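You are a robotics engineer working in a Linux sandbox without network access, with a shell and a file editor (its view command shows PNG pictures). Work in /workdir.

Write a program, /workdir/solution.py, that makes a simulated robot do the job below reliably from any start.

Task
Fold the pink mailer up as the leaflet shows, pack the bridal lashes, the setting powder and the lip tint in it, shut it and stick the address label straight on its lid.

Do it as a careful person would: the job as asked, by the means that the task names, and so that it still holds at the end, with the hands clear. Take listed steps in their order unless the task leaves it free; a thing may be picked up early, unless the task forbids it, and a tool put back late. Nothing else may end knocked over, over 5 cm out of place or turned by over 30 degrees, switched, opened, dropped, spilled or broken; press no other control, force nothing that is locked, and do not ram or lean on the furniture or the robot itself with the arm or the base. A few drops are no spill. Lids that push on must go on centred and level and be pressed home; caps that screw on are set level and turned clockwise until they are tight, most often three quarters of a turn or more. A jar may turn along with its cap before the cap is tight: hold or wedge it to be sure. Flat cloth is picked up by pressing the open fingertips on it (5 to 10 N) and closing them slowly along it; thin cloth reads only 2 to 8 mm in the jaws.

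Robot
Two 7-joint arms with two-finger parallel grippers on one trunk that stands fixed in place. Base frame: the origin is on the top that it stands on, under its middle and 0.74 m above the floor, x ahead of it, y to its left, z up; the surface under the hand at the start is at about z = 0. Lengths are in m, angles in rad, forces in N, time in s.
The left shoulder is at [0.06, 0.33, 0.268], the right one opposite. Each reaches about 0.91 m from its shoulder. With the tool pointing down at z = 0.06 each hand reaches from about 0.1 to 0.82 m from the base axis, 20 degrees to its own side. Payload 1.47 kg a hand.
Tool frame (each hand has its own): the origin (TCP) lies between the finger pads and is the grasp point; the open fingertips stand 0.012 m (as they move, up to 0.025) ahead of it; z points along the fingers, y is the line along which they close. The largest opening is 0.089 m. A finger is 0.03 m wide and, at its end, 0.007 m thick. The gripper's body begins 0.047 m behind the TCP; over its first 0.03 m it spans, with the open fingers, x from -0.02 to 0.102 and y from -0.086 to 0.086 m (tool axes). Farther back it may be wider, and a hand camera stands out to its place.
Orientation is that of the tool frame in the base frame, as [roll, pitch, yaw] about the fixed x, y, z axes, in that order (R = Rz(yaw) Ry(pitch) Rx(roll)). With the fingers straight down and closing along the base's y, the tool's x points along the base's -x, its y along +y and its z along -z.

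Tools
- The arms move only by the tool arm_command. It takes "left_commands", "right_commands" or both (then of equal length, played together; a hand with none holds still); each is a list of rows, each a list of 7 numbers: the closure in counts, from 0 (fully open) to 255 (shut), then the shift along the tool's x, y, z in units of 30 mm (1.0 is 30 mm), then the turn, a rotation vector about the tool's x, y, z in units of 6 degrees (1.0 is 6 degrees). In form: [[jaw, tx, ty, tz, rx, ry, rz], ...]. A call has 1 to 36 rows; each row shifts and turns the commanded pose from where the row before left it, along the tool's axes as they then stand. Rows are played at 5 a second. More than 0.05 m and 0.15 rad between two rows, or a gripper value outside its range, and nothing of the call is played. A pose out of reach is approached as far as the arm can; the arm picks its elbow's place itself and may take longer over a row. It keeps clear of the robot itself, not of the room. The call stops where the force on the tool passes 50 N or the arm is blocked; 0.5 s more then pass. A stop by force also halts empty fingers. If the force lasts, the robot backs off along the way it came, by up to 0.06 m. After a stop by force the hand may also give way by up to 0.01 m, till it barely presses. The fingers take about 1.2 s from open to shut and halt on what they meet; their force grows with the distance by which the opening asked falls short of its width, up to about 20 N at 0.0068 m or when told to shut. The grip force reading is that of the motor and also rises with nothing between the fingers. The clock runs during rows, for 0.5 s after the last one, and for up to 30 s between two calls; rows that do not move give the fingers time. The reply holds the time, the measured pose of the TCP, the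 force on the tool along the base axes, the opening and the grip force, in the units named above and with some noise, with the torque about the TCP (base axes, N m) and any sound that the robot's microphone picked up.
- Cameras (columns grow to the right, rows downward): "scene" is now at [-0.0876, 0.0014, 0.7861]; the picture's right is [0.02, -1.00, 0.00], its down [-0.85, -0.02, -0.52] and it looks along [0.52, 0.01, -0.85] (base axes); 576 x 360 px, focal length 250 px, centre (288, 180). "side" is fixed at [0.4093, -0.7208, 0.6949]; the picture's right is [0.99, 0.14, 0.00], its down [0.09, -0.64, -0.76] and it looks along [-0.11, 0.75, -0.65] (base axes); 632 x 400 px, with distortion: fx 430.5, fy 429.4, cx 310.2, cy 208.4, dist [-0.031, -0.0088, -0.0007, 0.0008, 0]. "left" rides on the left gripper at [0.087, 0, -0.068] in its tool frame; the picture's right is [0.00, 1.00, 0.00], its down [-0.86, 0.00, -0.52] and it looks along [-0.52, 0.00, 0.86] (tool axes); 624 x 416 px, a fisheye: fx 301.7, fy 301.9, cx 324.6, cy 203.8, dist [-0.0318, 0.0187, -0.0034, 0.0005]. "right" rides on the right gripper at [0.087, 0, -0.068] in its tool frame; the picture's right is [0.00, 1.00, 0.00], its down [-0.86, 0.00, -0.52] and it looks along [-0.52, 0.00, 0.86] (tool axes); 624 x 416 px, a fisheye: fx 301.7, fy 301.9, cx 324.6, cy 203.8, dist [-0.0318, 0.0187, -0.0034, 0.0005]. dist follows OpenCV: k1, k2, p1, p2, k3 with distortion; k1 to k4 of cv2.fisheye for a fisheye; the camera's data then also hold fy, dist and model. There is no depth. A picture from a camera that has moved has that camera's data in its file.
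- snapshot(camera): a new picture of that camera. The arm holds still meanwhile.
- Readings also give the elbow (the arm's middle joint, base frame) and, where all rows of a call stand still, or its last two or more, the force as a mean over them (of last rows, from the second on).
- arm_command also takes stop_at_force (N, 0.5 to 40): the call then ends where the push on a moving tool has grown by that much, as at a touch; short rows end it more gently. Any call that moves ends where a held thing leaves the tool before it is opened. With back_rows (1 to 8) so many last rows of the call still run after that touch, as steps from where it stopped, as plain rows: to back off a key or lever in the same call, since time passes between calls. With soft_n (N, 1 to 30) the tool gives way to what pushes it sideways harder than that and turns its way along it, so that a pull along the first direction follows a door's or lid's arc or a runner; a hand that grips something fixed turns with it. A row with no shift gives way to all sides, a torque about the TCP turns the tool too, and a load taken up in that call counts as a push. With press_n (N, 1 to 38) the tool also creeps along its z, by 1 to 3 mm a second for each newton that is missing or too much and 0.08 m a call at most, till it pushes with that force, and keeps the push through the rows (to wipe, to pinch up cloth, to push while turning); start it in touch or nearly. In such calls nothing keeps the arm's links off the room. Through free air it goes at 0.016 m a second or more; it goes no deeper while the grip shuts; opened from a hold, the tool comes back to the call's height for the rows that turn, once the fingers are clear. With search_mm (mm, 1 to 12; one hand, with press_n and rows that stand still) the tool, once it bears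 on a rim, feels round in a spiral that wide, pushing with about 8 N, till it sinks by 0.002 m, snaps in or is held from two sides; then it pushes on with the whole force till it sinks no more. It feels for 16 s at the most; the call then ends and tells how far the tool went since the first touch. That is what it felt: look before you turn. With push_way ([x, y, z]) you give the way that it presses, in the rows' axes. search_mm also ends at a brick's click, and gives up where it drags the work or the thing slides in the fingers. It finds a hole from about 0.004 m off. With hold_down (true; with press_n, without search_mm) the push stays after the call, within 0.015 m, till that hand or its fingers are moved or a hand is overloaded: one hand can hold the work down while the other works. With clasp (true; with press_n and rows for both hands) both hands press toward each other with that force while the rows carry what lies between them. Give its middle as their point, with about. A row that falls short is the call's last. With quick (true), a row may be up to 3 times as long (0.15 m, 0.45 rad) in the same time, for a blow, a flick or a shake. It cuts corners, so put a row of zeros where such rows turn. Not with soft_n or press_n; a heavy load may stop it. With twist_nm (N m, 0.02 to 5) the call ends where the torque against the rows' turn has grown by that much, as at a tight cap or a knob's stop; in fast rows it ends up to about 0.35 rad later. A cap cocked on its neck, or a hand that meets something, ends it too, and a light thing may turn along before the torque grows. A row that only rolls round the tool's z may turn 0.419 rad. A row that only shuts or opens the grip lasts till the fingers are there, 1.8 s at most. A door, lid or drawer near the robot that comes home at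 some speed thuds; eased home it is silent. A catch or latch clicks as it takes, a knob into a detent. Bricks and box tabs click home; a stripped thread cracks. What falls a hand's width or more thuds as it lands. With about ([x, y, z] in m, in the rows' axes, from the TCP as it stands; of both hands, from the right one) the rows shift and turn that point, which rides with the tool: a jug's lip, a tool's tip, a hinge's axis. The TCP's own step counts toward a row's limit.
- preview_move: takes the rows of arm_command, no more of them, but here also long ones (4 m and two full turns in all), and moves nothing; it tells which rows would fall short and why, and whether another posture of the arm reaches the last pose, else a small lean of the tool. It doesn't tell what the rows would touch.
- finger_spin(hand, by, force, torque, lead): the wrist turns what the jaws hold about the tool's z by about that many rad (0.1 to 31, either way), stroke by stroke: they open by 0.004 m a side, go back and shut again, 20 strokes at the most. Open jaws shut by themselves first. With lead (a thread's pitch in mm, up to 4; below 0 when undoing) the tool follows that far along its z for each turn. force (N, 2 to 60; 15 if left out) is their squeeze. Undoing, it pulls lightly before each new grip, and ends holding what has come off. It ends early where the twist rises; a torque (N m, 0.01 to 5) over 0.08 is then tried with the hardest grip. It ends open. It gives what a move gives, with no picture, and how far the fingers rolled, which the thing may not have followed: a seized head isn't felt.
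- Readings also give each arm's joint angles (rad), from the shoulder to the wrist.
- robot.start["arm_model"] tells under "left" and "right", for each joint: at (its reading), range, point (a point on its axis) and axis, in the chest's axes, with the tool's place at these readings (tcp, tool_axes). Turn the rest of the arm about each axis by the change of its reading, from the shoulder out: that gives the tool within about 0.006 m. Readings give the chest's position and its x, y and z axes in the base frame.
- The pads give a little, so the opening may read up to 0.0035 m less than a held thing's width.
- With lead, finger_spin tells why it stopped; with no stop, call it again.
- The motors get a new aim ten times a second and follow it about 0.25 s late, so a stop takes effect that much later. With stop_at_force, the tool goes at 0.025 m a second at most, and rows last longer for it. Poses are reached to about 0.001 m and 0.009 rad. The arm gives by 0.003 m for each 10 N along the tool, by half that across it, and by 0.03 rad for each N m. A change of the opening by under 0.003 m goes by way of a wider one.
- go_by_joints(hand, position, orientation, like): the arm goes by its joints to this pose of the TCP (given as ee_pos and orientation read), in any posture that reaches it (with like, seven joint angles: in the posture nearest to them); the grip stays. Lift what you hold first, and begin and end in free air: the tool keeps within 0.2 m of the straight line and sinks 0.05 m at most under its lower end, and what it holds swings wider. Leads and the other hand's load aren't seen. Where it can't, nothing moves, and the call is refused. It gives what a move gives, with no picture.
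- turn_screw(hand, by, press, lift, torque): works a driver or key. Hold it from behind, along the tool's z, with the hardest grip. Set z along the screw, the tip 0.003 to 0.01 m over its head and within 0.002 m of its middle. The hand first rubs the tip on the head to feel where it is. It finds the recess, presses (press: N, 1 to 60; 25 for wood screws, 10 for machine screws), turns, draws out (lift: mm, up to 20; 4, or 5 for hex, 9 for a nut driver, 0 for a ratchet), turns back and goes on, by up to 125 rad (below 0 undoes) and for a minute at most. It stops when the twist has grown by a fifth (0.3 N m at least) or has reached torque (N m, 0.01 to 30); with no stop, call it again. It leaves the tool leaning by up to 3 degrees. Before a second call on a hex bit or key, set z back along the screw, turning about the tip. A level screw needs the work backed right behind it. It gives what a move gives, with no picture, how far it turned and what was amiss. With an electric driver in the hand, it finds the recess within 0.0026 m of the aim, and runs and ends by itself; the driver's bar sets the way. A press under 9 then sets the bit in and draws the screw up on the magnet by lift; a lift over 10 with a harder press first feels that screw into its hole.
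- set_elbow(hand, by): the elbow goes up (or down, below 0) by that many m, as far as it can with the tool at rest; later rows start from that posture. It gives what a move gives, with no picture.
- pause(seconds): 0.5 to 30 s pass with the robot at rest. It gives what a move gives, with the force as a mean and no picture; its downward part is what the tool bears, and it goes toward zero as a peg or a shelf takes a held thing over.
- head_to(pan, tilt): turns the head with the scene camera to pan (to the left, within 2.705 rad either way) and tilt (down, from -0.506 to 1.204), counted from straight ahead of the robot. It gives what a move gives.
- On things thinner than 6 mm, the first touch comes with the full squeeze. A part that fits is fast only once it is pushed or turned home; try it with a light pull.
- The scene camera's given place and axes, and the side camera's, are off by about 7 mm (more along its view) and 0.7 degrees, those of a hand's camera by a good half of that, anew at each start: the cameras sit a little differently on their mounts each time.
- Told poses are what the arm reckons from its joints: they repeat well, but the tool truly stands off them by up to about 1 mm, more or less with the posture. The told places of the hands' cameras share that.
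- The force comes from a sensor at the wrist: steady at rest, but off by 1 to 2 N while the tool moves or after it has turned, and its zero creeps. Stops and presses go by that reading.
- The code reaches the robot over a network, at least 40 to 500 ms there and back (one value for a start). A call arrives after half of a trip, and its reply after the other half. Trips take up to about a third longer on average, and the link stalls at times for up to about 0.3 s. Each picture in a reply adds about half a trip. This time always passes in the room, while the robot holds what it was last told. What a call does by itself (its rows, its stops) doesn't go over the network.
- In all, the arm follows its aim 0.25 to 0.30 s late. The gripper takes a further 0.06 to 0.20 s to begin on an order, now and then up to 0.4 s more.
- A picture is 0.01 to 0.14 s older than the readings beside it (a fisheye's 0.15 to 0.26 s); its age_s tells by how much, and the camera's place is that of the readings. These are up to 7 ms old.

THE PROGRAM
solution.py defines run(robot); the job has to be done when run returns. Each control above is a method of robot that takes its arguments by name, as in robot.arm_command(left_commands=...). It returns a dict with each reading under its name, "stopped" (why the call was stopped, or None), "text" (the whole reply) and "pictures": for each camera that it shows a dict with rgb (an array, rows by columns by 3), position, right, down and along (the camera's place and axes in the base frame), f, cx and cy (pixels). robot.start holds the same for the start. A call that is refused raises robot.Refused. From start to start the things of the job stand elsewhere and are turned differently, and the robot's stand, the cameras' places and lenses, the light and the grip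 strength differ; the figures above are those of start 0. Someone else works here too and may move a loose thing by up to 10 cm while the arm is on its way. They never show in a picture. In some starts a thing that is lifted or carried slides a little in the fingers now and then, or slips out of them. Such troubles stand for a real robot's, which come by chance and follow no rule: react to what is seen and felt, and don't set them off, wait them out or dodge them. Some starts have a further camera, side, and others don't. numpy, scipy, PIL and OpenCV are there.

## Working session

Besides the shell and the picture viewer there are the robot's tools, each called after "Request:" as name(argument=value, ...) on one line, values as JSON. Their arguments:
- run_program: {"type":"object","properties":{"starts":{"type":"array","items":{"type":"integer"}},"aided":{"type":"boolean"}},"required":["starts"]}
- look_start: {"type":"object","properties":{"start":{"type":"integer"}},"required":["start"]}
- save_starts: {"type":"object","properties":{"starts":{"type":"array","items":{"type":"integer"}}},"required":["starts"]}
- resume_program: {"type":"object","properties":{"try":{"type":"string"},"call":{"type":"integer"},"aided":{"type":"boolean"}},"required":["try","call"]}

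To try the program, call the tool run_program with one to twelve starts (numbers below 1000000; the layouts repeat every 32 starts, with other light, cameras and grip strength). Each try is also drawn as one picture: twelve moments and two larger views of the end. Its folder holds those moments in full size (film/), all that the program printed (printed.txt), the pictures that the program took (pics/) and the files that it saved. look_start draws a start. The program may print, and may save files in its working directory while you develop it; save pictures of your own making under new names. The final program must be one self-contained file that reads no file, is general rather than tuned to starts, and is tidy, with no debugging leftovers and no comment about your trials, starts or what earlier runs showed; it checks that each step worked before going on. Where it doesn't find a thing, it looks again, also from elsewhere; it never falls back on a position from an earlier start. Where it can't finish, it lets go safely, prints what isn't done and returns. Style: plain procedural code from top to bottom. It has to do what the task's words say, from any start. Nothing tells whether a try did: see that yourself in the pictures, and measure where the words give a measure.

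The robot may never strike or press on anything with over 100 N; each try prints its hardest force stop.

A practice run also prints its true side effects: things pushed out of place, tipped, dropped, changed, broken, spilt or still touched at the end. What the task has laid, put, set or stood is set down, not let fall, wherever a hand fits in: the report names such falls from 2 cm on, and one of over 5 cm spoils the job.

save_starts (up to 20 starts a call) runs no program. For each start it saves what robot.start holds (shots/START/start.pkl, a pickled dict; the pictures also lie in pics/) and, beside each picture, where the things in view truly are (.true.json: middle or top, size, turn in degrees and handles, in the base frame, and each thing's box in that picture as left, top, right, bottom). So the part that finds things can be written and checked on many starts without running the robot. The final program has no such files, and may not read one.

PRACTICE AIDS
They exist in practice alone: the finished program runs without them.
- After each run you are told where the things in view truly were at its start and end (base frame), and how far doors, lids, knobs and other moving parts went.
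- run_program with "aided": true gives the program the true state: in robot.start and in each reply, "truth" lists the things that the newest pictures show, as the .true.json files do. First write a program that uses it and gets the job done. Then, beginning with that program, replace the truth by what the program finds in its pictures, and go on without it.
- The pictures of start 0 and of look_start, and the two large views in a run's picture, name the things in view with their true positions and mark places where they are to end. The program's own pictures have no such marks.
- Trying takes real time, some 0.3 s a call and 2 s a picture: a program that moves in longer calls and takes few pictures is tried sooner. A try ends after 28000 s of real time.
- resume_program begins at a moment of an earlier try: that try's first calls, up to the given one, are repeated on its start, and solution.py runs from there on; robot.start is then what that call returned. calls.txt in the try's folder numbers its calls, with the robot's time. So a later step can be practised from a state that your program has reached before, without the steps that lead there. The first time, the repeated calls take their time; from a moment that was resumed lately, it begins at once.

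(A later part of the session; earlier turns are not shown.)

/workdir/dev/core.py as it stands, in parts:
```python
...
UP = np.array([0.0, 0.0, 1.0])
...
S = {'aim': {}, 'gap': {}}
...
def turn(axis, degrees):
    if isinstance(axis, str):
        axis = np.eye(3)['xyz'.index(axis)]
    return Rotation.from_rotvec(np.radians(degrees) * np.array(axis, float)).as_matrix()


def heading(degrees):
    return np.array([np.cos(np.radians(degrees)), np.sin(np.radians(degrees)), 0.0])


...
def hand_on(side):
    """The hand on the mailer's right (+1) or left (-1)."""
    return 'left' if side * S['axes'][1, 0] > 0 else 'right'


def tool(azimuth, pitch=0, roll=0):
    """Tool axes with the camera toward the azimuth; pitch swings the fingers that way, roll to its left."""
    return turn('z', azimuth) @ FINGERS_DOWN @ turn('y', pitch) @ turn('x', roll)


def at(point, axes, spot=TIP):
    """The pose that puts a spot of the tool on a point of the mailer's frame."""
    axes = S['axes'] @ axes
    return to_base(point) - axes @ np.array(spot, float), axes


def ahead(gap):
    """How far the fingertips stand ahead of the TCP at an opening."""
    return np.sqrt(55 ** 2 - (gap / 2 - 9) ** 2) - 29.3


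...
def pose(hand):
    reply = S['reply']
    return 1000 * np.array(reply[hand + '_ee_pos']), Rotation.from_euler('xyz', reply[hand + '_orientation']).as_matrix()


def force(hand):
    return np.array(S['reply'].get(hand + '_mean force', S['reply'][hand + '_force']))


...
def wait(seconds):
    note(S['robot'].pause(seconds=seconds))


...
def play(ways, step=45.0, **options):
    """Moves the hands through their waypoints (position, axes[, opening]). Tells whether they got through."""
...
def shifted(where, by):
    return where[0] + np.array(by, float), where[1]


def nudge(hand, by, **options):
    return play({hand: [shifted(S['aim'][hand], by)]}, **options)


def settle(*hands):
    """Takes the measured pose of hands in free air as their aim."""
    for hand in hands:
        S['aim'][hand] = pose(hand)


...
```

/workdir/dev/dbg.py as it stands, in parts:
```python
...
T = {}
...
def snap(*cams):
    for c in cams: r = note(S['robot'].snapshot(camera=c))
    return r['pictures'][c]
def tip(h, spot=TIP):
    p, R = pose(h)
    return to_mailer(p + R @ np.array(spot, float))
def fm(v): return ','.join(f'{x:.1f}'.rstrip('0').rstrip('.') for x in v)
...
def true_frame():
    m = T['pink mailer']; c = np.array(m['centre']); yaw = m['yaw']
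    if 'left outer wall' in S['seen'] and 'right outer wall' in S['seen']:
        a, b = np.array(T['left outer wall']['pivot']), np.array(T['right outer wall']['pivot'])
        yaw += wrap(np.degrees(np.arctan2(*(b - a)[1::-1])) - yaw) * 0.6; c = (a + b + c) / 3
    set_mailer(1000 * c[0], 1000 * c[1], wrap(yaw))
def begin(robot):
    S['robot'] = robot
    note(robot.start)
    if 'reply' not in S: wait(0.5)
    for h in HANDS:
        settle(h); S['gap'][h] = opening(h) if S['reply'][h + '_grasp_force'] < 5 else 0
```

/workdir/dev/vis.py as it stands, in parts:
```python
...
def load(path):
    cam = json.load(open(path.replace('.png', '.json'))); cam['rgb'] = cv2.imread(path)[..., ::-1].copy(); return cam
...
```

View /workdir/tmp/a.png

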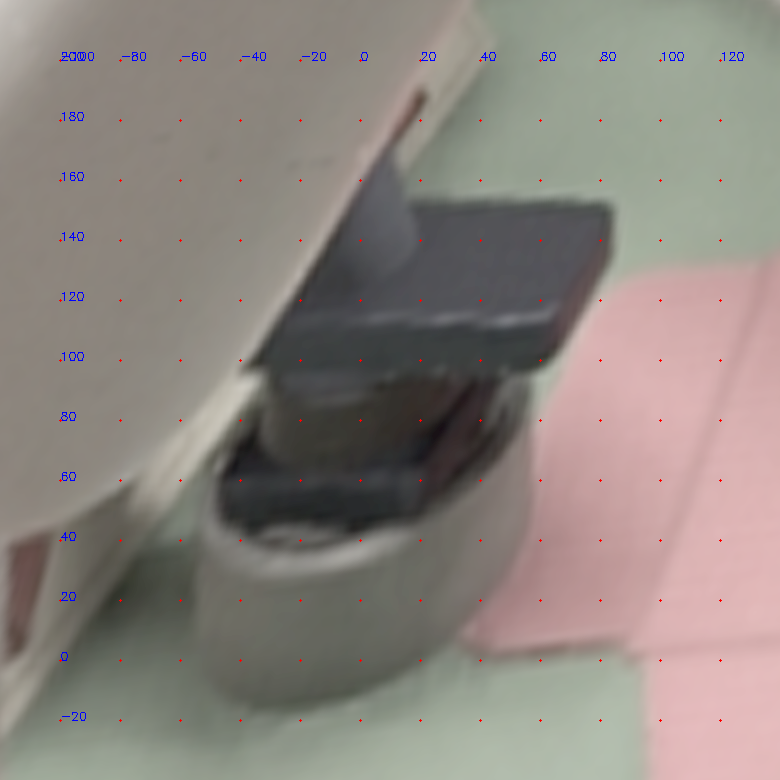

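```bash
cd /workdir && ls dev runs && cat dev/mk.sh
```

```text
dev:
base.py
core.py
dbg.py
e1.py
e2.py
fold.py
mk.sh
vis.py

runs:
003_start6
004_start6
005_start0
006_start0
007_start0
008_start0
009_start0
010_start0
011_start0
012_start0
013_start0
014_start0
015_start0
016_start0
017_start0
018_start0
019_start0
020_start0
021_start0
022_start0
023_start0
024_start0
025_start0
cd /workdir; cat dev/core.py dev/fold.py dev/dbg.py dev/${1:-e1}.py > solution.py; python3 -m py_compile solution.py
```

```bash
cd /workdir && cat dev/core.py
```

```text
import cv2
import numpy as np
from scipy.spatial.transform import Rotation

HANDS = ('left', 'right')
SHOULDER = {'left': np.array([60.0, 330.0, 268.0]), 'right': np.array([60.0, -330.0, 268.0])}
FINGERS_DOWN = np.diag([1.0, -1.0, -1.0])
UP = np.array([0.0, 0.0, 1.0])
OPEN = 88.8
TIP = (0, 0, 25)

S = {'aim': {}, 'gap': {}}


class Failed(Exception):
    pass


# ---------------------------------------------------------------- geometry

def turn(axis, degrees):
    if isinstance(axis, str):
        axis = np.eye(3)['xyz'.index(axis)]
    return Rotation.from_rotvec(np.radians(degrees) * np.array(axis, float)).as_matrix()


def heading(degrees):
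    return np.array([np.cos(np.radians(degrees)), np.sin(np.radians(degrees)), 0.0])


def wrap(degrees, period=360):
    return (degrees + period / 2) % period - period / 2


def set_mailer(x, y, yaw):
    S['origin'], S['yaw'], S['axes'] = np.array([x, y, 0.0]), yaw, turn('z', yaw)


def to_base(points):
    return np.asarray(points, float) @ S['axes'].T + S['origin']


def to_mailer(points):
    return (np.asarray(points, float) - S['origin']) @ S['axes']


def hand_on(side):
    """The hand on the mailer's right (+1) or left (-1)."""
    return 'left' if side * S['axes'][1, 0] > 0 else 'right'


def tool(azimuth, pitch=0, roll=0):
    """Tool axes with the camera toward the azimuth; pitch swings the fingers that way, roll to its left."""
    return turn('z', azimuth) @ FINGERS_DOWN @ turn('y', pitch) @ turn('x', roll)


def at(point, axes, spot=TIP):
    """The pose that puts a spot of the tool on a point of the mailer's frame."""
    axes = S['axes'] @ axes
    return to_base(point) - axes @ np.array(spot, float), axes


def ahead(gap):
    """How far the fingertips stand ahead of the TCP at an opening."""
    return np.sqrt(55 ** 2 - (gap / 2 - 9) ** 2) - 29.3


# ---------------------------------------------------------------- motion

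def note(reply):
    S['reply'] = reply
    return reply


def pose(hand):
    reply = S['reply']
    return 1000 * np.array(reply[hand + '_ee_pos']), Rotation.from_euler('xyz', reply[hand + '_orientation']).as_matrix()


def force(hand):
    return np.array(S['reply'].get(hand + '_mean force', S['reply'][hand + '_force']))


def opening(hand):
    return 1000 * S['reply'][hand + '_opening']


def wait(seconds):
    note(S['robot'].pause(seconds=seconds))


def line(start, end, step=45.0, swing=0.14):
    shift = end[0] - start[0]
    spin = Rotation.from_matrix(start[1].T @ end[1]).as_rotvec()
    count = max(1, int(np.ceil(max(np.linalg.norm(shift) / step, np.linalg.norm(spin) / swing) - 1e-6)))
    return [(start[0] + shift * k / count, start[1] @ Rotation.from_rotvec(spin * k / count).as_matrix(), *end[2:])
            for k in range(1, count + 1)]


def play(ways, step=45.0, **options):
    """Moves the hands through their waypoints (position, axes[, opening]). Tells whether they got through."""
    paths = {}
    for hand, way in ways.items():
        paths[hand] = [q for a, b in zip([S['aim'][hand]] + way, way) for q in line(a, b, step)]
    length = max(len(path) for path in paths.values())
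    for first in range(0, length, 36):
        commands = {}
        for hand, path in paths.items():
            rows = []
            for k in range(first, min(length, first + 36)):
                position, axes, *gap = path[min(k, len(path) - 1)]
                before, frame = S['aim'][hand]
                S['gap'][hand] = gap[0] if gap else S['gap'][hand]
                rows.append([float(np.clip(255 * (1 - S['gap'][hand] / OPEN), 0, 255))]
                            + (frame.T @ (position - before) / 30).tolist()
                            + (Rotation.from_matrix(frame.T @ axes).as_rotvec(degrees=True) / 6).tolist())
                S['aim'][hand] = (position, axes)
            commands[hand + '_commands'] = rows
        reply = note(S['robot'].arm_command(**commands, **options))
        if reply['stopped'] or 'out of reach' in reply['text']:
            for hand in paths:
                S['aim'][hand] = pose(hand)
            return False
        if 'press_n' in options:
            for hand in paths:
                position, axes = pose(hand)
                S['aim'][hand] = (position - force(hand) / [2, 2, 3], axes)
    return True


def shifted(where, by):
    return where[0] + np.array(by, float), where[1]


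def nudge(hand, by, **options):
    return play({hand: [shifted(S['aim'][hand], by)]}, **options)


def settle(*hands):
    """Takes the measured pose of hands in free air as their aim."""
    for hand in hands:
        S['aim'][hand] = pose(hand)


def twist_and_lean(hand, where):
    """Splits an attitude into a turn about the vertical, within the wrist's range, and a lean."""
    along = where[1][:, 2]
    axis = np.cross(-UP, along)
    lean = axis / (np.linalg.norm(axis) + 1e-12) * np.arccos(np.clip(-along[2], -1, 1))
    side = Rotation.from_rotvec(-lean).apply(where[1][:, 0])
    out = where[0] - 247 * along - SHOULDER[hand]
    radial = np.degrees(np.arctan2(out[1], out[0]))
    return radial + wrap(np.degrees(np.arctan2(side[1], side[0])) - radial), lean


def route(hand, goal, height):
    """Waypoints up to a height, across and down to the goal."""
    start = S['aim'][hand]
    (twist0, lean0), (twist1, lean1) = twist_and_lean(hand, start), twist_and_lean(hand, goal)
    begin, end = (np.r_[p[0][:2], max(height, p[0][2])] for p in (start, goal))
    way = line(start, (begin, start[1])) if begin[2] > start[0][2] + 0.1 else []
    swing = np.hypot(np.radians(twist1 - twist0), np.linalg.norm(lean1 - lean0))
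    count = max(1, int(np.ceil(max(np.linalg.norm(end - begin) / 45, swing / 0.13))))
    for share in np.linspace(0, 1, count + 1)[1:]:
        lean = Rotation.from_rotvec(lean0 + (lean1 - lean0) * share).as_matrix()
        way.append((begin + (end - begin) * share, lean @ tool(twist0 + (twist1 - twist0) * share), *goal[2:]))
    return way + [goal]


def travel(goals, height=130):
    done = play({hand: route(hand, goal, height) for hand, goal in goals.items()})
    settle(*goals)
    if not done:
        raise Failed('an arm could not get to its place')


def hold(hand, against=(0, 0, 0), push=33):
    """Presses the card down under the fingertips and keeps it so, leaning against the push to come."""
    options = dict(press_n=push, hold_down=True, push_way=(S['aim'][hand][1].T @ -UP).tolist())
    play({hand: [S['aim'][hand]] * 2}, **options)
    drag = (force(hand) - S['axes'] @ np.array(against, float)) * [1, 1, 0]
    play({hand: [shifted(S['aim'][hand], drag / 2.5)] * 2}, **options)


def let_up(hand, by=20):
    play({hand: [shifted(pose(hand), UP * by)]})
    settle(hand)
```

```bash
cd /workdir && cat dev/fold.py dev/dbg.py dev/e1.py
```

```text
# ---------------------------------------------------------------- folding

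def get_under(hand, middle, azimuth, gap, first, crease, push=7, upto=35):
    """Lifts a flat flap by its edge."""
    half, reach, rise = gap / 2 + 2.3, ahead(gap), 8
    out = heading(azimuth)
    middle, crease = np.r_[middle, 0.0], np.r_[crease, 1.5]
    away = crease * [1, 1, 0] / np.linalg.norm(crease[:2])
    level = np.zeros(3)

    def behind(angle, lap, inset=0, pitch=0, roll=0, yaw=0):
        flap = turn(np.cross(away, UP), angle)
        axes = flap @ tool(azimuth, -angle - pitch) @ turn('z', first * yaw) @ turn('x', -first * roll)
        edge = middle - out * (inset - half * np.sin(np.radians(abs(yaw))))
        spot = (-16, 0, reach - lap + half * np.tan(np.radians(roll)))
        return at(crease + flap @ (edge - crease) + level, axes, spot)

    beside = behind(0, 0, -5, yaw=3)
    travel({hand: (*shifted(beside, 5 * UP), gap)})
    nudge(hand, -10 * UP, step=2, stop_at_force=5)
    level[2] = pose(hand)[0][2] - beside[0][2] + 0.4
    play({hand: [behind(0, 0, -1, yaw=3)]})
    roll = np.degrees(np.arcsin(rise / 2 / half))
    lifted = np.degrees(rise / ((middle - crease) @ away))
    way = [behind(0, 0, yaw=3)] * 4 + [behind(0, 0, roll=roll * k, yaw=3) for k in (0.5, 1)]
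    way += [behind(0, 0, roll=roll, yaw=yaw) for yaw in (0, -3, -3)]
    way += [behind(lifted * (1 + k), rise, roll=roll * (1 - k), yaw=-3) for k in (0.5, 1)]
    way += [behind(angle, rise) for angle in np.linspace(2 * lifted, upto, 7)[1:]]
    play({hand: way}, press_n=push, push_way=[-1, 0, 0])
    return behind


def raise_front(side=1):
    holder, worker = hand_on(side), hand_on(-side)
    travel({holder: (*at((55 * side, 20, 6), tool(-90)), 0)})
    hold(holder, (0, 3, 0))
    behind = get_under(worker, (-45 * side, -120.3), -90, 44, side, (0, -51.5))
    way = [behind(a, 8 + (a - 35) / 6, pitch=(a - 35) / 2.5) for a in (45, 60, 75, 90)]
    way += [behind(a, 0, 17, 22) for a in (105, 122)]
    play({worker: way + [way[-1]] * 8 + way[-2::-1]})
    let_up(holder)
    settle(worker)


def raise_back(side=1):
    holder, worker = hand_on(side), hand_on(-side)
    travel({holder: (*at((10 * side, -18, 6), tool(-90, -20), (16, 0, 25)), 0)})
    hold(holder, (0, -3, 0))
    behind = get_under(worker, (-111.5 * side, 202.3), 90 + 19.3 * side, 40, side, (0, 51.5), 6, 30)
    way = [behind(a, 8 + (a - 30) / 7, 1.5) for a in (40, 50, 60, 70, 80, 90)]
    way += [behind(a, 0, 20) for a in (100, 110, 120)]
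    play({worker: way + [way[-1]] * 8})
    check('back max')
    play({worker: way[-2::-1]})
    nudge(worker, S['axes'] @ [-110 * side, 0, 40])
    let_up(holder)
    settle(worker)


def carry(hand, x, y, yaw):
    """Slides the mailer, which the hand grips, to a new place."""
    position, axes = S['aim'][hand]
    spot, attitude = to_mailer(position), S['axes'].T @ axes
    start = np.r_[S['origin'][:2], S['yaw']]
    way = []
    for share in np.linspace(0, 1, 9)[1:]:
        set_mailer(*(start + share * (np.array([x, y, yaw]) - start)))
        way.append(at(spot, attitude, (0, 0, 0)))
    return play({hand: way})


def move_by_front(x, y, yaw, side=1, lean=28):
    hand = hand_on(side)
    axes = tool(90 - 90 * side, 0, lean * side)
    grip = at(np.array([35 * side, -51.5, 1.5]) - 38 * axes[:, 2], axes)
    above = shifted(grip, -45 * grip[1][:, 2])
    travel({hand: (*above, 50)})
    play({hand: [grip, (*grip, 0)]})
    carry(hand, x, y, yaw)
    grip = S['aim'][hand]
    play({hand: [(*grip, 50), shifted(grip, -45 * grip[1][:, 2])]})
    settle(hand)


def crease_walls():
    ways = {}
    for wall, side, lean in ((-1, 1, 48), (1, -1, 42)):
        way = []
        for angle, radius in ((40, 62), (55, 58), (70, 54), (85, 50), (100, 48), (115, 46), (127, 44), (138, 42)):
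            a = np.radians(angle)
            point = (0, wall * (51.5 + radius * np.cos(a) + 1.5 * np.sin(a)), 1.5 + radius * np.sin(a) - 1.5 * np.cos(a))
            way.append(at(point, tool(90 - 90 * side, 0, lean), (0, -4 * np.cos(a - np.radians(90 - lean)), 25)))
        ways[hand_on(side)] = way
    front, back = hand_on(1), hand_on(-1)
    aside = shifted(ways[back][0], S['axes'] @ [-215, 0, 10])
    travel({front: (*ways[front][0], 0), back: (*aside, 0)}, 100)
    play({back: ways[back][:1]})
    check('ready')
    play(ways)
    check('squeezed'); snap('side', 'scene')
    wait(6)
    play({hand: way[::-1] for hand, way in ways.items()})
    play({back: [aside]})


def park(side, height=200):
    travel({hand_on(side): at((260 * side, -20, height), tool(90 - 90 * side))}, height)


def fold_ears(side):
    worker = hand_on(side)
    probe = (-16, 0, 25)

    def behind(wall, angle, reach=34, clear=0):
        b = np.radians(angle)
        lean = np.interp(angle, (0, 90, 175), (0, 5, 24))
        off = 1.5 + 5 * abs(np.cos(b)) + clear
        point = (side * (90 + reach * np.cos(b) + off * np.sin(b)),
                 wall * (51.5 - reach * np.sin(b) + off * np.cos(b) + 21 * np.tan(np.radians(lean))), 22)
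        roll = np.interp(angle, (30, 150), (0, 25 if wall > 0 else -10))
        return at(point, tool(90 - 90 * side, np.interp(angle, (60, 150), (-25, -12)), roll * side), probe)

    for wall in (1, -1):
        start = behind(wall, 0, 58, 16)
        if wall > 0:
            travel({worker: (*shifted(start, S['axes'] @ [20 * side, -60, 0]), 0)}, 100)
        way = [start, behind(wall, 0, 34, 16)] + [behind(wall, a) for a in (0, 30, 60, 90, 120, 145, 165, 178)]
        play({worker: way + way[-1:] * 5})
        check('ear'); snap(worker)
        play({worker: [behind(wall, a) for a in (150, 120, 90, 60)] + [behind(wall, 30, 70)]})
        check('rel')


def roll_side(side):
    worker = hand_on(side)
    outward = 90 - 90 * side
    behind = get_under(worker, (236.4 * side, 0), outward, 50, 1, (93.3 * side, 0), 5, 30)
    way = [behind(a, 8 + (a - 30) / 7, 1.5, (a - 30) / 3) for a in (45, 60, 75, 88)]
    play({worker: way})
    check('up'); snap(worker)
    way = [at((side * (90 + 45 * np.cos(a)), 0, 72 + 45 * np.sin(a)), tool(outward, -25), (-16, 0, ahead(50)))
           for a in np.radians((90, 115, 140, 160))]
    play({worker: way})
    check('over'); snap(worker, 'side')
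    play({worker: way[::-1] + [shifted(way[0], S['axes'] @ [90 * side, 0, -20])]})
    settle(worker)
    check('rel')

np.set_printoptions(suppress=True, precision=1, linewidth=170)
T = {}
def note(reply):
    if 'left_ee_pos' in reply:
        S['reply'] = reply
        odd = [l for l in reply['text'].split('\n') if ('out of reach' in l or 'limit' in l or 'blocked' in l or 'sound' in l or 'click' in l or 'left the' in l) ]
        if odd: print('   !', ' | '.join(odd)[:260])
    if reply.get('truth'):
        S['seen'] = [t['name'].replace('pink mailer ', '') for t in reply['truth']]
        for t in reply['truth']: T[t['name'].replace('pink mailer ', '')] = t
    return reply
def snap(*cams):
    for c in cams: r = note(S['robot'].snapshot(camera=c))
    return r['pictures'][c]
def tip(h, spot=TIP):
    p, R = pose(h)
    return to_mailer(p + R @ np.array(spot, float))
def fm(v): return ','.join(f'{x:.1f}'.rstrip('0').rstrip('.') for x in v)
def check(tag='', hands=HANDS):
    m = T.get('pink mailer')
    s = ' '.join(f"{''.join(w[0] for w in n.split())}={T[n]['now']:.0f}" for n in sorted(S.get('seen', [])) if abs(T[n].get('now', 0)) > 1.5)
    if m: s += f" d={fm(to_mailer(1000 * np.array(m['centre']))[:2])},{wrap(m['yaw'] - S['yaw']):.1f}" + (f" tilt={m['tilt']}" if m['tilt'] else '')
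    print(f"{tag} t{S['reply']['time_s']:.0f}", *[f"{h[0].upper()}({fm(np.round(tip(h)))})F({fm(force(h) @ S['axes'])})" for h in hands], s)
def true_frame():
    m = T['pink mailer']; c = np.array(m['centre']); yaw = m['yaw']
    if 'left outer wall' in S['seen'] and 'right outer wall' in S['seen']:
        a, b = np.array(T['left outer wall']['pivot']), np.array(T['right outer wall']['pivot'])
        yaw += wrap(np.degrees(np.arctan2(*(b - a)[1::-1])) - yaw) * 0.6; c = (a + b + c) / 3
    set_mailer(1000 * c[0], 1000 * c[1], wrap(yaw))
def begin(robot):
    S['robot'] = robot
    note(robot.start)
    if 'reply' not in S: wait(0.5)
    for h in HANDS:
        settle(h); S['gap'][h] = opening(h) if S['reply'][h + '_grasp_force'] < 5 else 0

def run(robot):
    begin(robot); true_frame()
    raise_front(); check('front')
    park(-1)
    move_by_front(350, 75, 90); snap('scene'); check('moved'); true_frame()
    raise_back(); check('back'); snap('side', 'scene'); true_frame()
    crease_walls(); snap('side', 'scene'); check('creased')
```

```bash
cd /workdir && cat runs/025_start0/printed.txt | head -30; cat runs/025_start0/calls.txt | cut -c1-200; ls runs/025_start0 runs/025_start0/film runs/025_start0/pics
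```

```text
front t27 L(62,26,19)F(2.8,1.5,-3.1) R(-44,-116,38)F(0.2,-0,-0.3) fw=63 d=-1.1,-0.9,-1.0
moved t42 L(36,-91,75)F(1.7,0.6,-1.1) R(-282,8,201)F(0.8,0.3,-0.2) fw=62 d=-1,-1,0.0
back max t70 L(9,-4,7)F(4.8,6.9,32) R(-102,3,117)F(-0.9,-0.9,0.1) fw=62 d=-1,-2,0.0
back t75 L(15,4,23)F(2.3,1,-2.4) R(-223,182,127)F(-0.3,-0.2,-0.3) fw=62 d=-0,-2,0.0
   ! right hand out of reach, approached as far as the arm can: row 36 (row 36: joint 4, 7 at its end (1 is at the shoulder); short by 0.002 m and 0.175 rad)
Traceback (most recent call last):
  File "solution.py", line 380, in run
    crease_walls(); snap('side', 'scene'); check('creased')
    ~~~~~~~~~~~~^^
  File "solution.py", line 285, in crease_walls
    travel({front: (*ways[front][0], 0), back: (*aside, 0)}, 100)
    ~~~~~~^^^^^^^^^^^^^^^^^^^^^^^^^^^^^^^^^^^^^^^^^^^^^^^^^^^^^^^
  File "solution.py", line 174, in travel
    raise Failed('an arm could not get to its place')
<run_path>.Failed: an arm could not get to its place
1 6.3 s arm_command
2 7.4 s arm_command
3 8.6 s arm_command
4 15.1 s arm_command
5 16.8 s arm_command
6 17.7 s arm_command
7 21.9 s arm_command
8 26.4 s arm_command
9 27.3 s arm_command
10 31.7 s arm_command
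11 35.6 s arm_command
12 38.2 s arm_command
13 40.5 s arm_command
14 42.5 s arm_command
15 42.7 s snapshot
16 46.9 s arm_command
17 48.0 s arm_command
18 49.2 s arm_command
19 57.1 s arm_command
20 58.9 s arm_command
21 60.6 s arm_command
22 61.6 s arm_command
23 65.8 s arm_command
24 70.0 s arm_command
25 72.3 s arm_command
26 73.8 s arm_command
27 74.7 s arm_command
28 74.9 s snapshot
29 75.2 s snapshot
30 83.3 s arm_command
runs/025_start0:
calls.txt
film
film.png
pics
printed.txt
solution.py

runs/025_start0/film:
00_0s.png
01_6s.png
02_22s.png
03_27s.png
04_36s.png
05_42s.png
06_48s.png
07_57s.png
08_66s.png
09_72s.png
10_83s.png
11_83s.png

runs/025_start0/pics:
000_left.json
000_left.png
000_right.json
000_right.png
000_scene.json
000_scene.png
000_side.json
000_side.png
021_scene.json
021_scene.png
038_side.json
038_side.png
039_scene.json
039_scene.png
```

View /workdir/start0/pics/000_side.png

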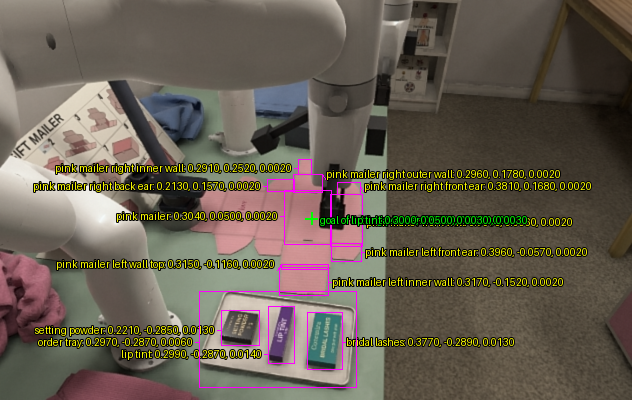

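```bash
cd /workdir && cat > dev/e2.py <<'EOF'

def run(robot):
    begin(robot); snap('scene'); true_frame()
    side = 1
    hand = hand_on(-side); first = side
    middle, azimuth, gap, crease, push = (-111.5 * side, 202.3), 90 + 19.3 * side, 40, (0, 51.5), 6
    half, reach, rise = gap / 2 + 2.3, ahead(gap), 8
    out = heading(azimuth)
    middle, crease = np.r_[middle, 0.0], np.r_[crease, 1.5]
    away = crease * [1, 1, 0] / np.linalg.norm(crease[:2])
    level = np.zeros(3)
    def behind(angle, lap, inset=0, pitch=0, roll=0, yaw=0):
        flap = turn(np.cross(away, UP), angle)
        axes = flap @ tool(azimuth, -angle - pitch) @ turn('z', first * yaw) @ turn('x', -first * roll)
        edge = middle - out * (inset - half * np.sin(np.radians(abs(yaw))))
        spot = (-16, 0, reach - lap + half * np.tan(np.radians(roll)))
        return at(crease + flap @ (edge - crease) + level, axes, spot)
    def look(tag):
        wait(0.5); f = force(hand) @ S['axes']
        a, b = tip(hand, (-16, half, reach)), tip(hand, (-16, -half, reach))
        snap(hand, 'scene')
        print(tag, 'A', fm(a), 'B', fm(b), 'in', fm([-(a - middle) @ out, -(b - middle) @ out]), 'F', fm(f), [round(T[n]['now'], 1) for n in ('back wall', 'lid', 'left wing')])
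    print([n for n in T if 'wing' in n or 'lid' in n])
    beside = behind(0, 0, -5, yaw=3)
    play({hand: [shifted(beside, 5 * UP)]})
    nudge(hand, -10 * UP, step=2, stop_at_force=5)
    level[2] = pose(hand)[0][2] - beside[0][2] + 0.4
    roll = np.degrees(np.arcsin(rise / 2 / half))
    lifted = np.degrees(rise / ((middle - crease) @ away))
    way = [behind(0, 0, yaw=3)] * 4 + [behind(0, 0, roll=roll * k, yaw=3) for k in (0.5, 1)]
    way += [behind(0, 0, roll=roll, yaw=yaw) for yaw in (0, -3, -3)]
    way += [behind(lifted * (1 + k), rise, roll=roll * (1 - k), yaw=-3) for k in (0.5, 1)]
    way += [behind(angle, rise) for angle in np.linspace(2 * lifted, 30, 7)[1:]]
    for cut in (4, 6, 9, 11, 13):
        play({hand: [behind(0, 0, -1, yaw=3)]})
        if cut == 4: look('free')
        play({hand: way[:cut]}, press_n=push, push_way=[-1, 0, 0])
        look(cut)
        play({hand: [shifted(behind(0, 0, -15, yaw=3), 5 * UP)]}); settle(hand)
        play({hand: [behind(0, 0, -5, yaw=3)]})
EOF
sh dev/mk.sh e2; python3 - <<'EOF'
import json
print([t['name'] for t in json.load(open('/workdir/shots/0/pics/000_scene.true.json'))] if False else '')
EOF
ls shots/0/pics; python3 -c "
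import json,glob
f=sorted(glob.glob('/workdir/shots/0/pics/*scene*.true.json'))[0]
d=json.load(open(f)); d=d if isinstance(d,list) else d[list(d)[0]]
print([t['name'] for t in d])"
```

```text
000_left.json
000_left.png
000_left.true.json
000_right.json
000_right.png
000_right.true.json
000_scene.json
000_scene.png
000_scene.true.json
000_side.json
000_side.png
000_side.true.jsonTraceback (most recent call last):
  File "<string>", line 5, in <module>
    print([t['name'] for t in d])
                              ^
TypeError: 'float' object is not iterable
```

```bash
cd /workdir && python3 -c "
import json,glob
d=json.load(open('/workdir/shots/0/pics/000_scene.true.json')); print(d.keys())
for k,v in d.items():
    if isinstance(v,list): print([t['name'] for t in v]); print([t for t in v if 'lid' in t['name']][:2])"
```

```text
dict_keys(['time_s', 'things'])
['pink mailer', 'bridal lashes', 'pink mailer inside', 'setting powder', 'lip tint', 'address label', 'pink mailer right front ear', 'pink mailer front wall', 'pink mailer right outer wall', 'order tray', 'pink mailer right wall top', 'pink mailer left inner wall', 'pink mailer right inner wall', 'pink mailer left front ear', 'pink mailer left wall top', 'pink mailer right back ear']
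[]
```

```bash
cd /workdir && python3 - <<'EOF'
s=open('dev/e2.py').read()
s=s.replace("[round(T[n]['now'], 1) for n in ('back wall', 'lid', 'left wing')]","{n: round(T[n]['now'], 1) for n in T if n in ('back wall', 'lid') or ('wing' in n and 'left' in n)}")
s=s.replace("    print([n for n in T if 'wing' in n or 'lid' in n])\n","")
s=s.replace("snap(hand, 'scene')","snap(hand, 'side')")
open('dev/e2.py','w').write(s)
EOF
sh dev/mk.sh e2
```

```text
(no output)
```

Request:
resume_program(try="runs/025_start0", call=22, aided=true)

```text
start 0: the program ran to its end; ended at 102 s after 41 calls; force stops 0; side effects: gift is still touched; picture: runs/026_start0/film.png
truly, at the start (base frame, m): pink mailer middle [0.304, 0.05, 0.002], turned 94.0 degrees; bridal lashes middle [0.377, -0.289, 0.013], turned 89.0 degrees; pink mailer inside top [0.3, 0.05, 0.003], turned 94.0 degrees; setting powder middle [0.221, -0.285, 0.013], turned 89.0 degrees; lip tint middle [0.299, -0.287, 0.014], turned 89.0 degrees; address label middle [0.313, 0.386, 0.076], turned 79.0 degrees; pink mailer right front ear middle [0.381, 0.168, 0.002], turned to -0.0 degrees (shut 90.0, open 0.0); pink mailer front wall middle [0.39, 0.056, 0.002], turned to 0.0 degrees (shut 90.0, open 0.0); pink mailer right outer wall middle [0.296, 0.178, 0.002], turned to -0.0 degrees (shut 90.0, open 0.0); order tray middle [0.297, -0.287, 0.006], turned 89.0 degrees; pink mailer right wall top middle [0.294, 0.215, 0.002], turned to -0.0 degrees (shut 90.0, open 0.0); pink mailer left inner wall middle [0.317, -0.152, 0.002], turned to -0.0 degrees (shut 90.0, open 0.0); pink mailer right inner wall middle [0.291, 0.252, 0.002], turned to -0.0 degrees (shut 90.0, open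 0.0); pink mailer left front ear middle [0.396, -0.057, 0.002], turned to -0.0 degrees (shut 90.0, open 0.0); pink mailer left wall top middle [0.315, -0.116, 0.002], turned to -0.0 degrees (shut 90.0, open 0.0); pink mailer right back ear middle [0.213, 0.157, 0.002], turned to 0.0 degrees (shut 90.0, open 0.0)
truly, at the end (base frame, m): pink mailer middle [0.354, 0.073, 0.002], turned 90.0 degrees; bridal lashes middle [0.377, -0.289, 0.013], turned 89.0 degrees; pink mailer inside top [0.35, 0.073, 0.003], turned 90.0 degrees; setting powder middle [0.221, -0.285, 0.013], turned 89.0 degrees; lip tint middle [0.299, -0.287, 0.014], turned 89.0 degrees; address label middle [0.313, 0.386, 0.076], turned 79.0 degrees; pink mailer front wall middle [0.422, 0.073, 0.032], turned to 62.2 degrees (shut 90.0, open 0.0); pink mailer left lid wing middle [0.185, -0.035, 0.002], turned to 1.1 degrees (shut 90.0, open 0.0); pink mailer back wall middle [0.268, 0.073, 0.002], turned to 0.0 degrees (shut 90.0, open 0.0); pink mailer right front ear middle [0.421, 0.186, 0.031], turned to 0.0 degrees (shut 90.0, open 0.0); pink mailer tuck flap middle [0.103, 0.072, 0.002], turned to 0.0 degrees (shut 90.0, open 0.0); pink mailer right outer wall middle [0.354, 0.201, 0.002], turned to 0.1 degrees (shut 90.0, open 0.0); pink mailer lid middle [0.184, 0.072, 0.002], turned to -0.0 degrees (shut 90.0, open 0.0); pink mailer left front ear middle [0.422, -0.039, 0.031], turned to -0.0 degrees (shut 90.0, open 0.0); pink mailer left outer wall middle [0.355, -0.055, 0.002], turned to 0.1 degrees (shut 90.0, open 0.0); pink mailer right back ear middle [0.269, 0.185, 0.002], turned to 0.1 degrees (shut 90.0, open 0.0)
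truly, parts that move: pink mailer right front ear turns from 90 (shut) to 0 (open) degrees: -0 at the start, -0 to -0 on the way, 0 at the end; pink mailer front wall turns from 90 (shut) to 0 (open) degrees: 0 at the start, 0 to 63.1 on the way, 62.2 at the end; pink mailer right outer wall turns from 90 (shut) to 0 (open) degrees: -0 at the start, -0 to 0.1 on the way, 0.1 at the end; pink mailer right wall top turns from 90 (shut) to 0 (open) degrees: -0 at the start, -0 to -0 on the way, -0 at the end; pink mailer left inner wall turns from 90 (shut) to 0 (open) degrees: -0 at the start, -0 to -0 on the way, -0 at the end; pink mailer right inner wall turns from 90 (shut) to 0 (open) degrees: -0 at the start, -0 to -0 on the way, -0 at the end; pink mailer left front ear turns from 90 (shut) to 0 (open) degrees: -0 at the start, -0 to -0 on the way, -0 at the end; pink mailer left wall top turns from 90 (shut) to 0 (open) degrees: -0 at the start, -0 to -0 on the way, -0 at the end
free A -90.8,210.7,0.1 B -133.6,198.2,0 in -1.1,-3.4 F 0,0.1,0.4 {'left lid wing': 0.1, 'back wall': -0.0, 'lid': -0.0}
4 A -90.8,209.5,0.2 B -133.5,196.6,0.2 in 0,-1.8 F -2.2,6.1,2.6 {'left lid wing': 0.1, 'back wall': -0.0, 'lid': -0.0}
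6 A -91.2,208.4,8.7 B -133.2,195.8,0.7 in 0.9,-1.1 F -1.1,3.4,0.2 {'left lid wing': -2.5, 'back wall': 2.1, 'lid': 1.3}
9 A -91.5,209.7,8.3 B -132.1,192.9,0.5 in -0.4,2 F -1.8,4.9,2.1 {'left lid wing': 0.7, 'back wall': 1.2, 'lid': 1.5}
11 A -91.3,208.1,8.5 B -132.6,191.3,7.4 in 1.2,3.4 F -3.2,4.1,0 {'left lid wing': 6.5, 'back wall': 2.0, 'lid': 1.5}
13 A -88.7,201.8,30.9 B -130.8,187.4,27.2 in 8,7.7 F -0.2,-0.1,0.3 {'left lid wing': 1.1, 'back wall': 0.0, 'lid': -0.0}
```

```bash
cd /workdir && ls runs/026_start0/pics | grep right.png; python3 - <<'EOF'
from PIL import Image
import glob
fs=sorted(glob.glob('/workdir/runs/026_start0/pics/*right.png'))[-5:-1]
W=Image.new('RGB',(1200,800))
for i,f in enumerate(fs):
    im=Image.open(f).crop((235,200,415,320)).resize((600,400),Image.LANCZOS)
    W.paste(im,(i%2*600,i//2*400))
W.save('/workdir/tmp/a.png')
EOF
```

```text
037_right.png
042_right.png
050_right.png
059_right.png
067_right.png
075_right.png
```

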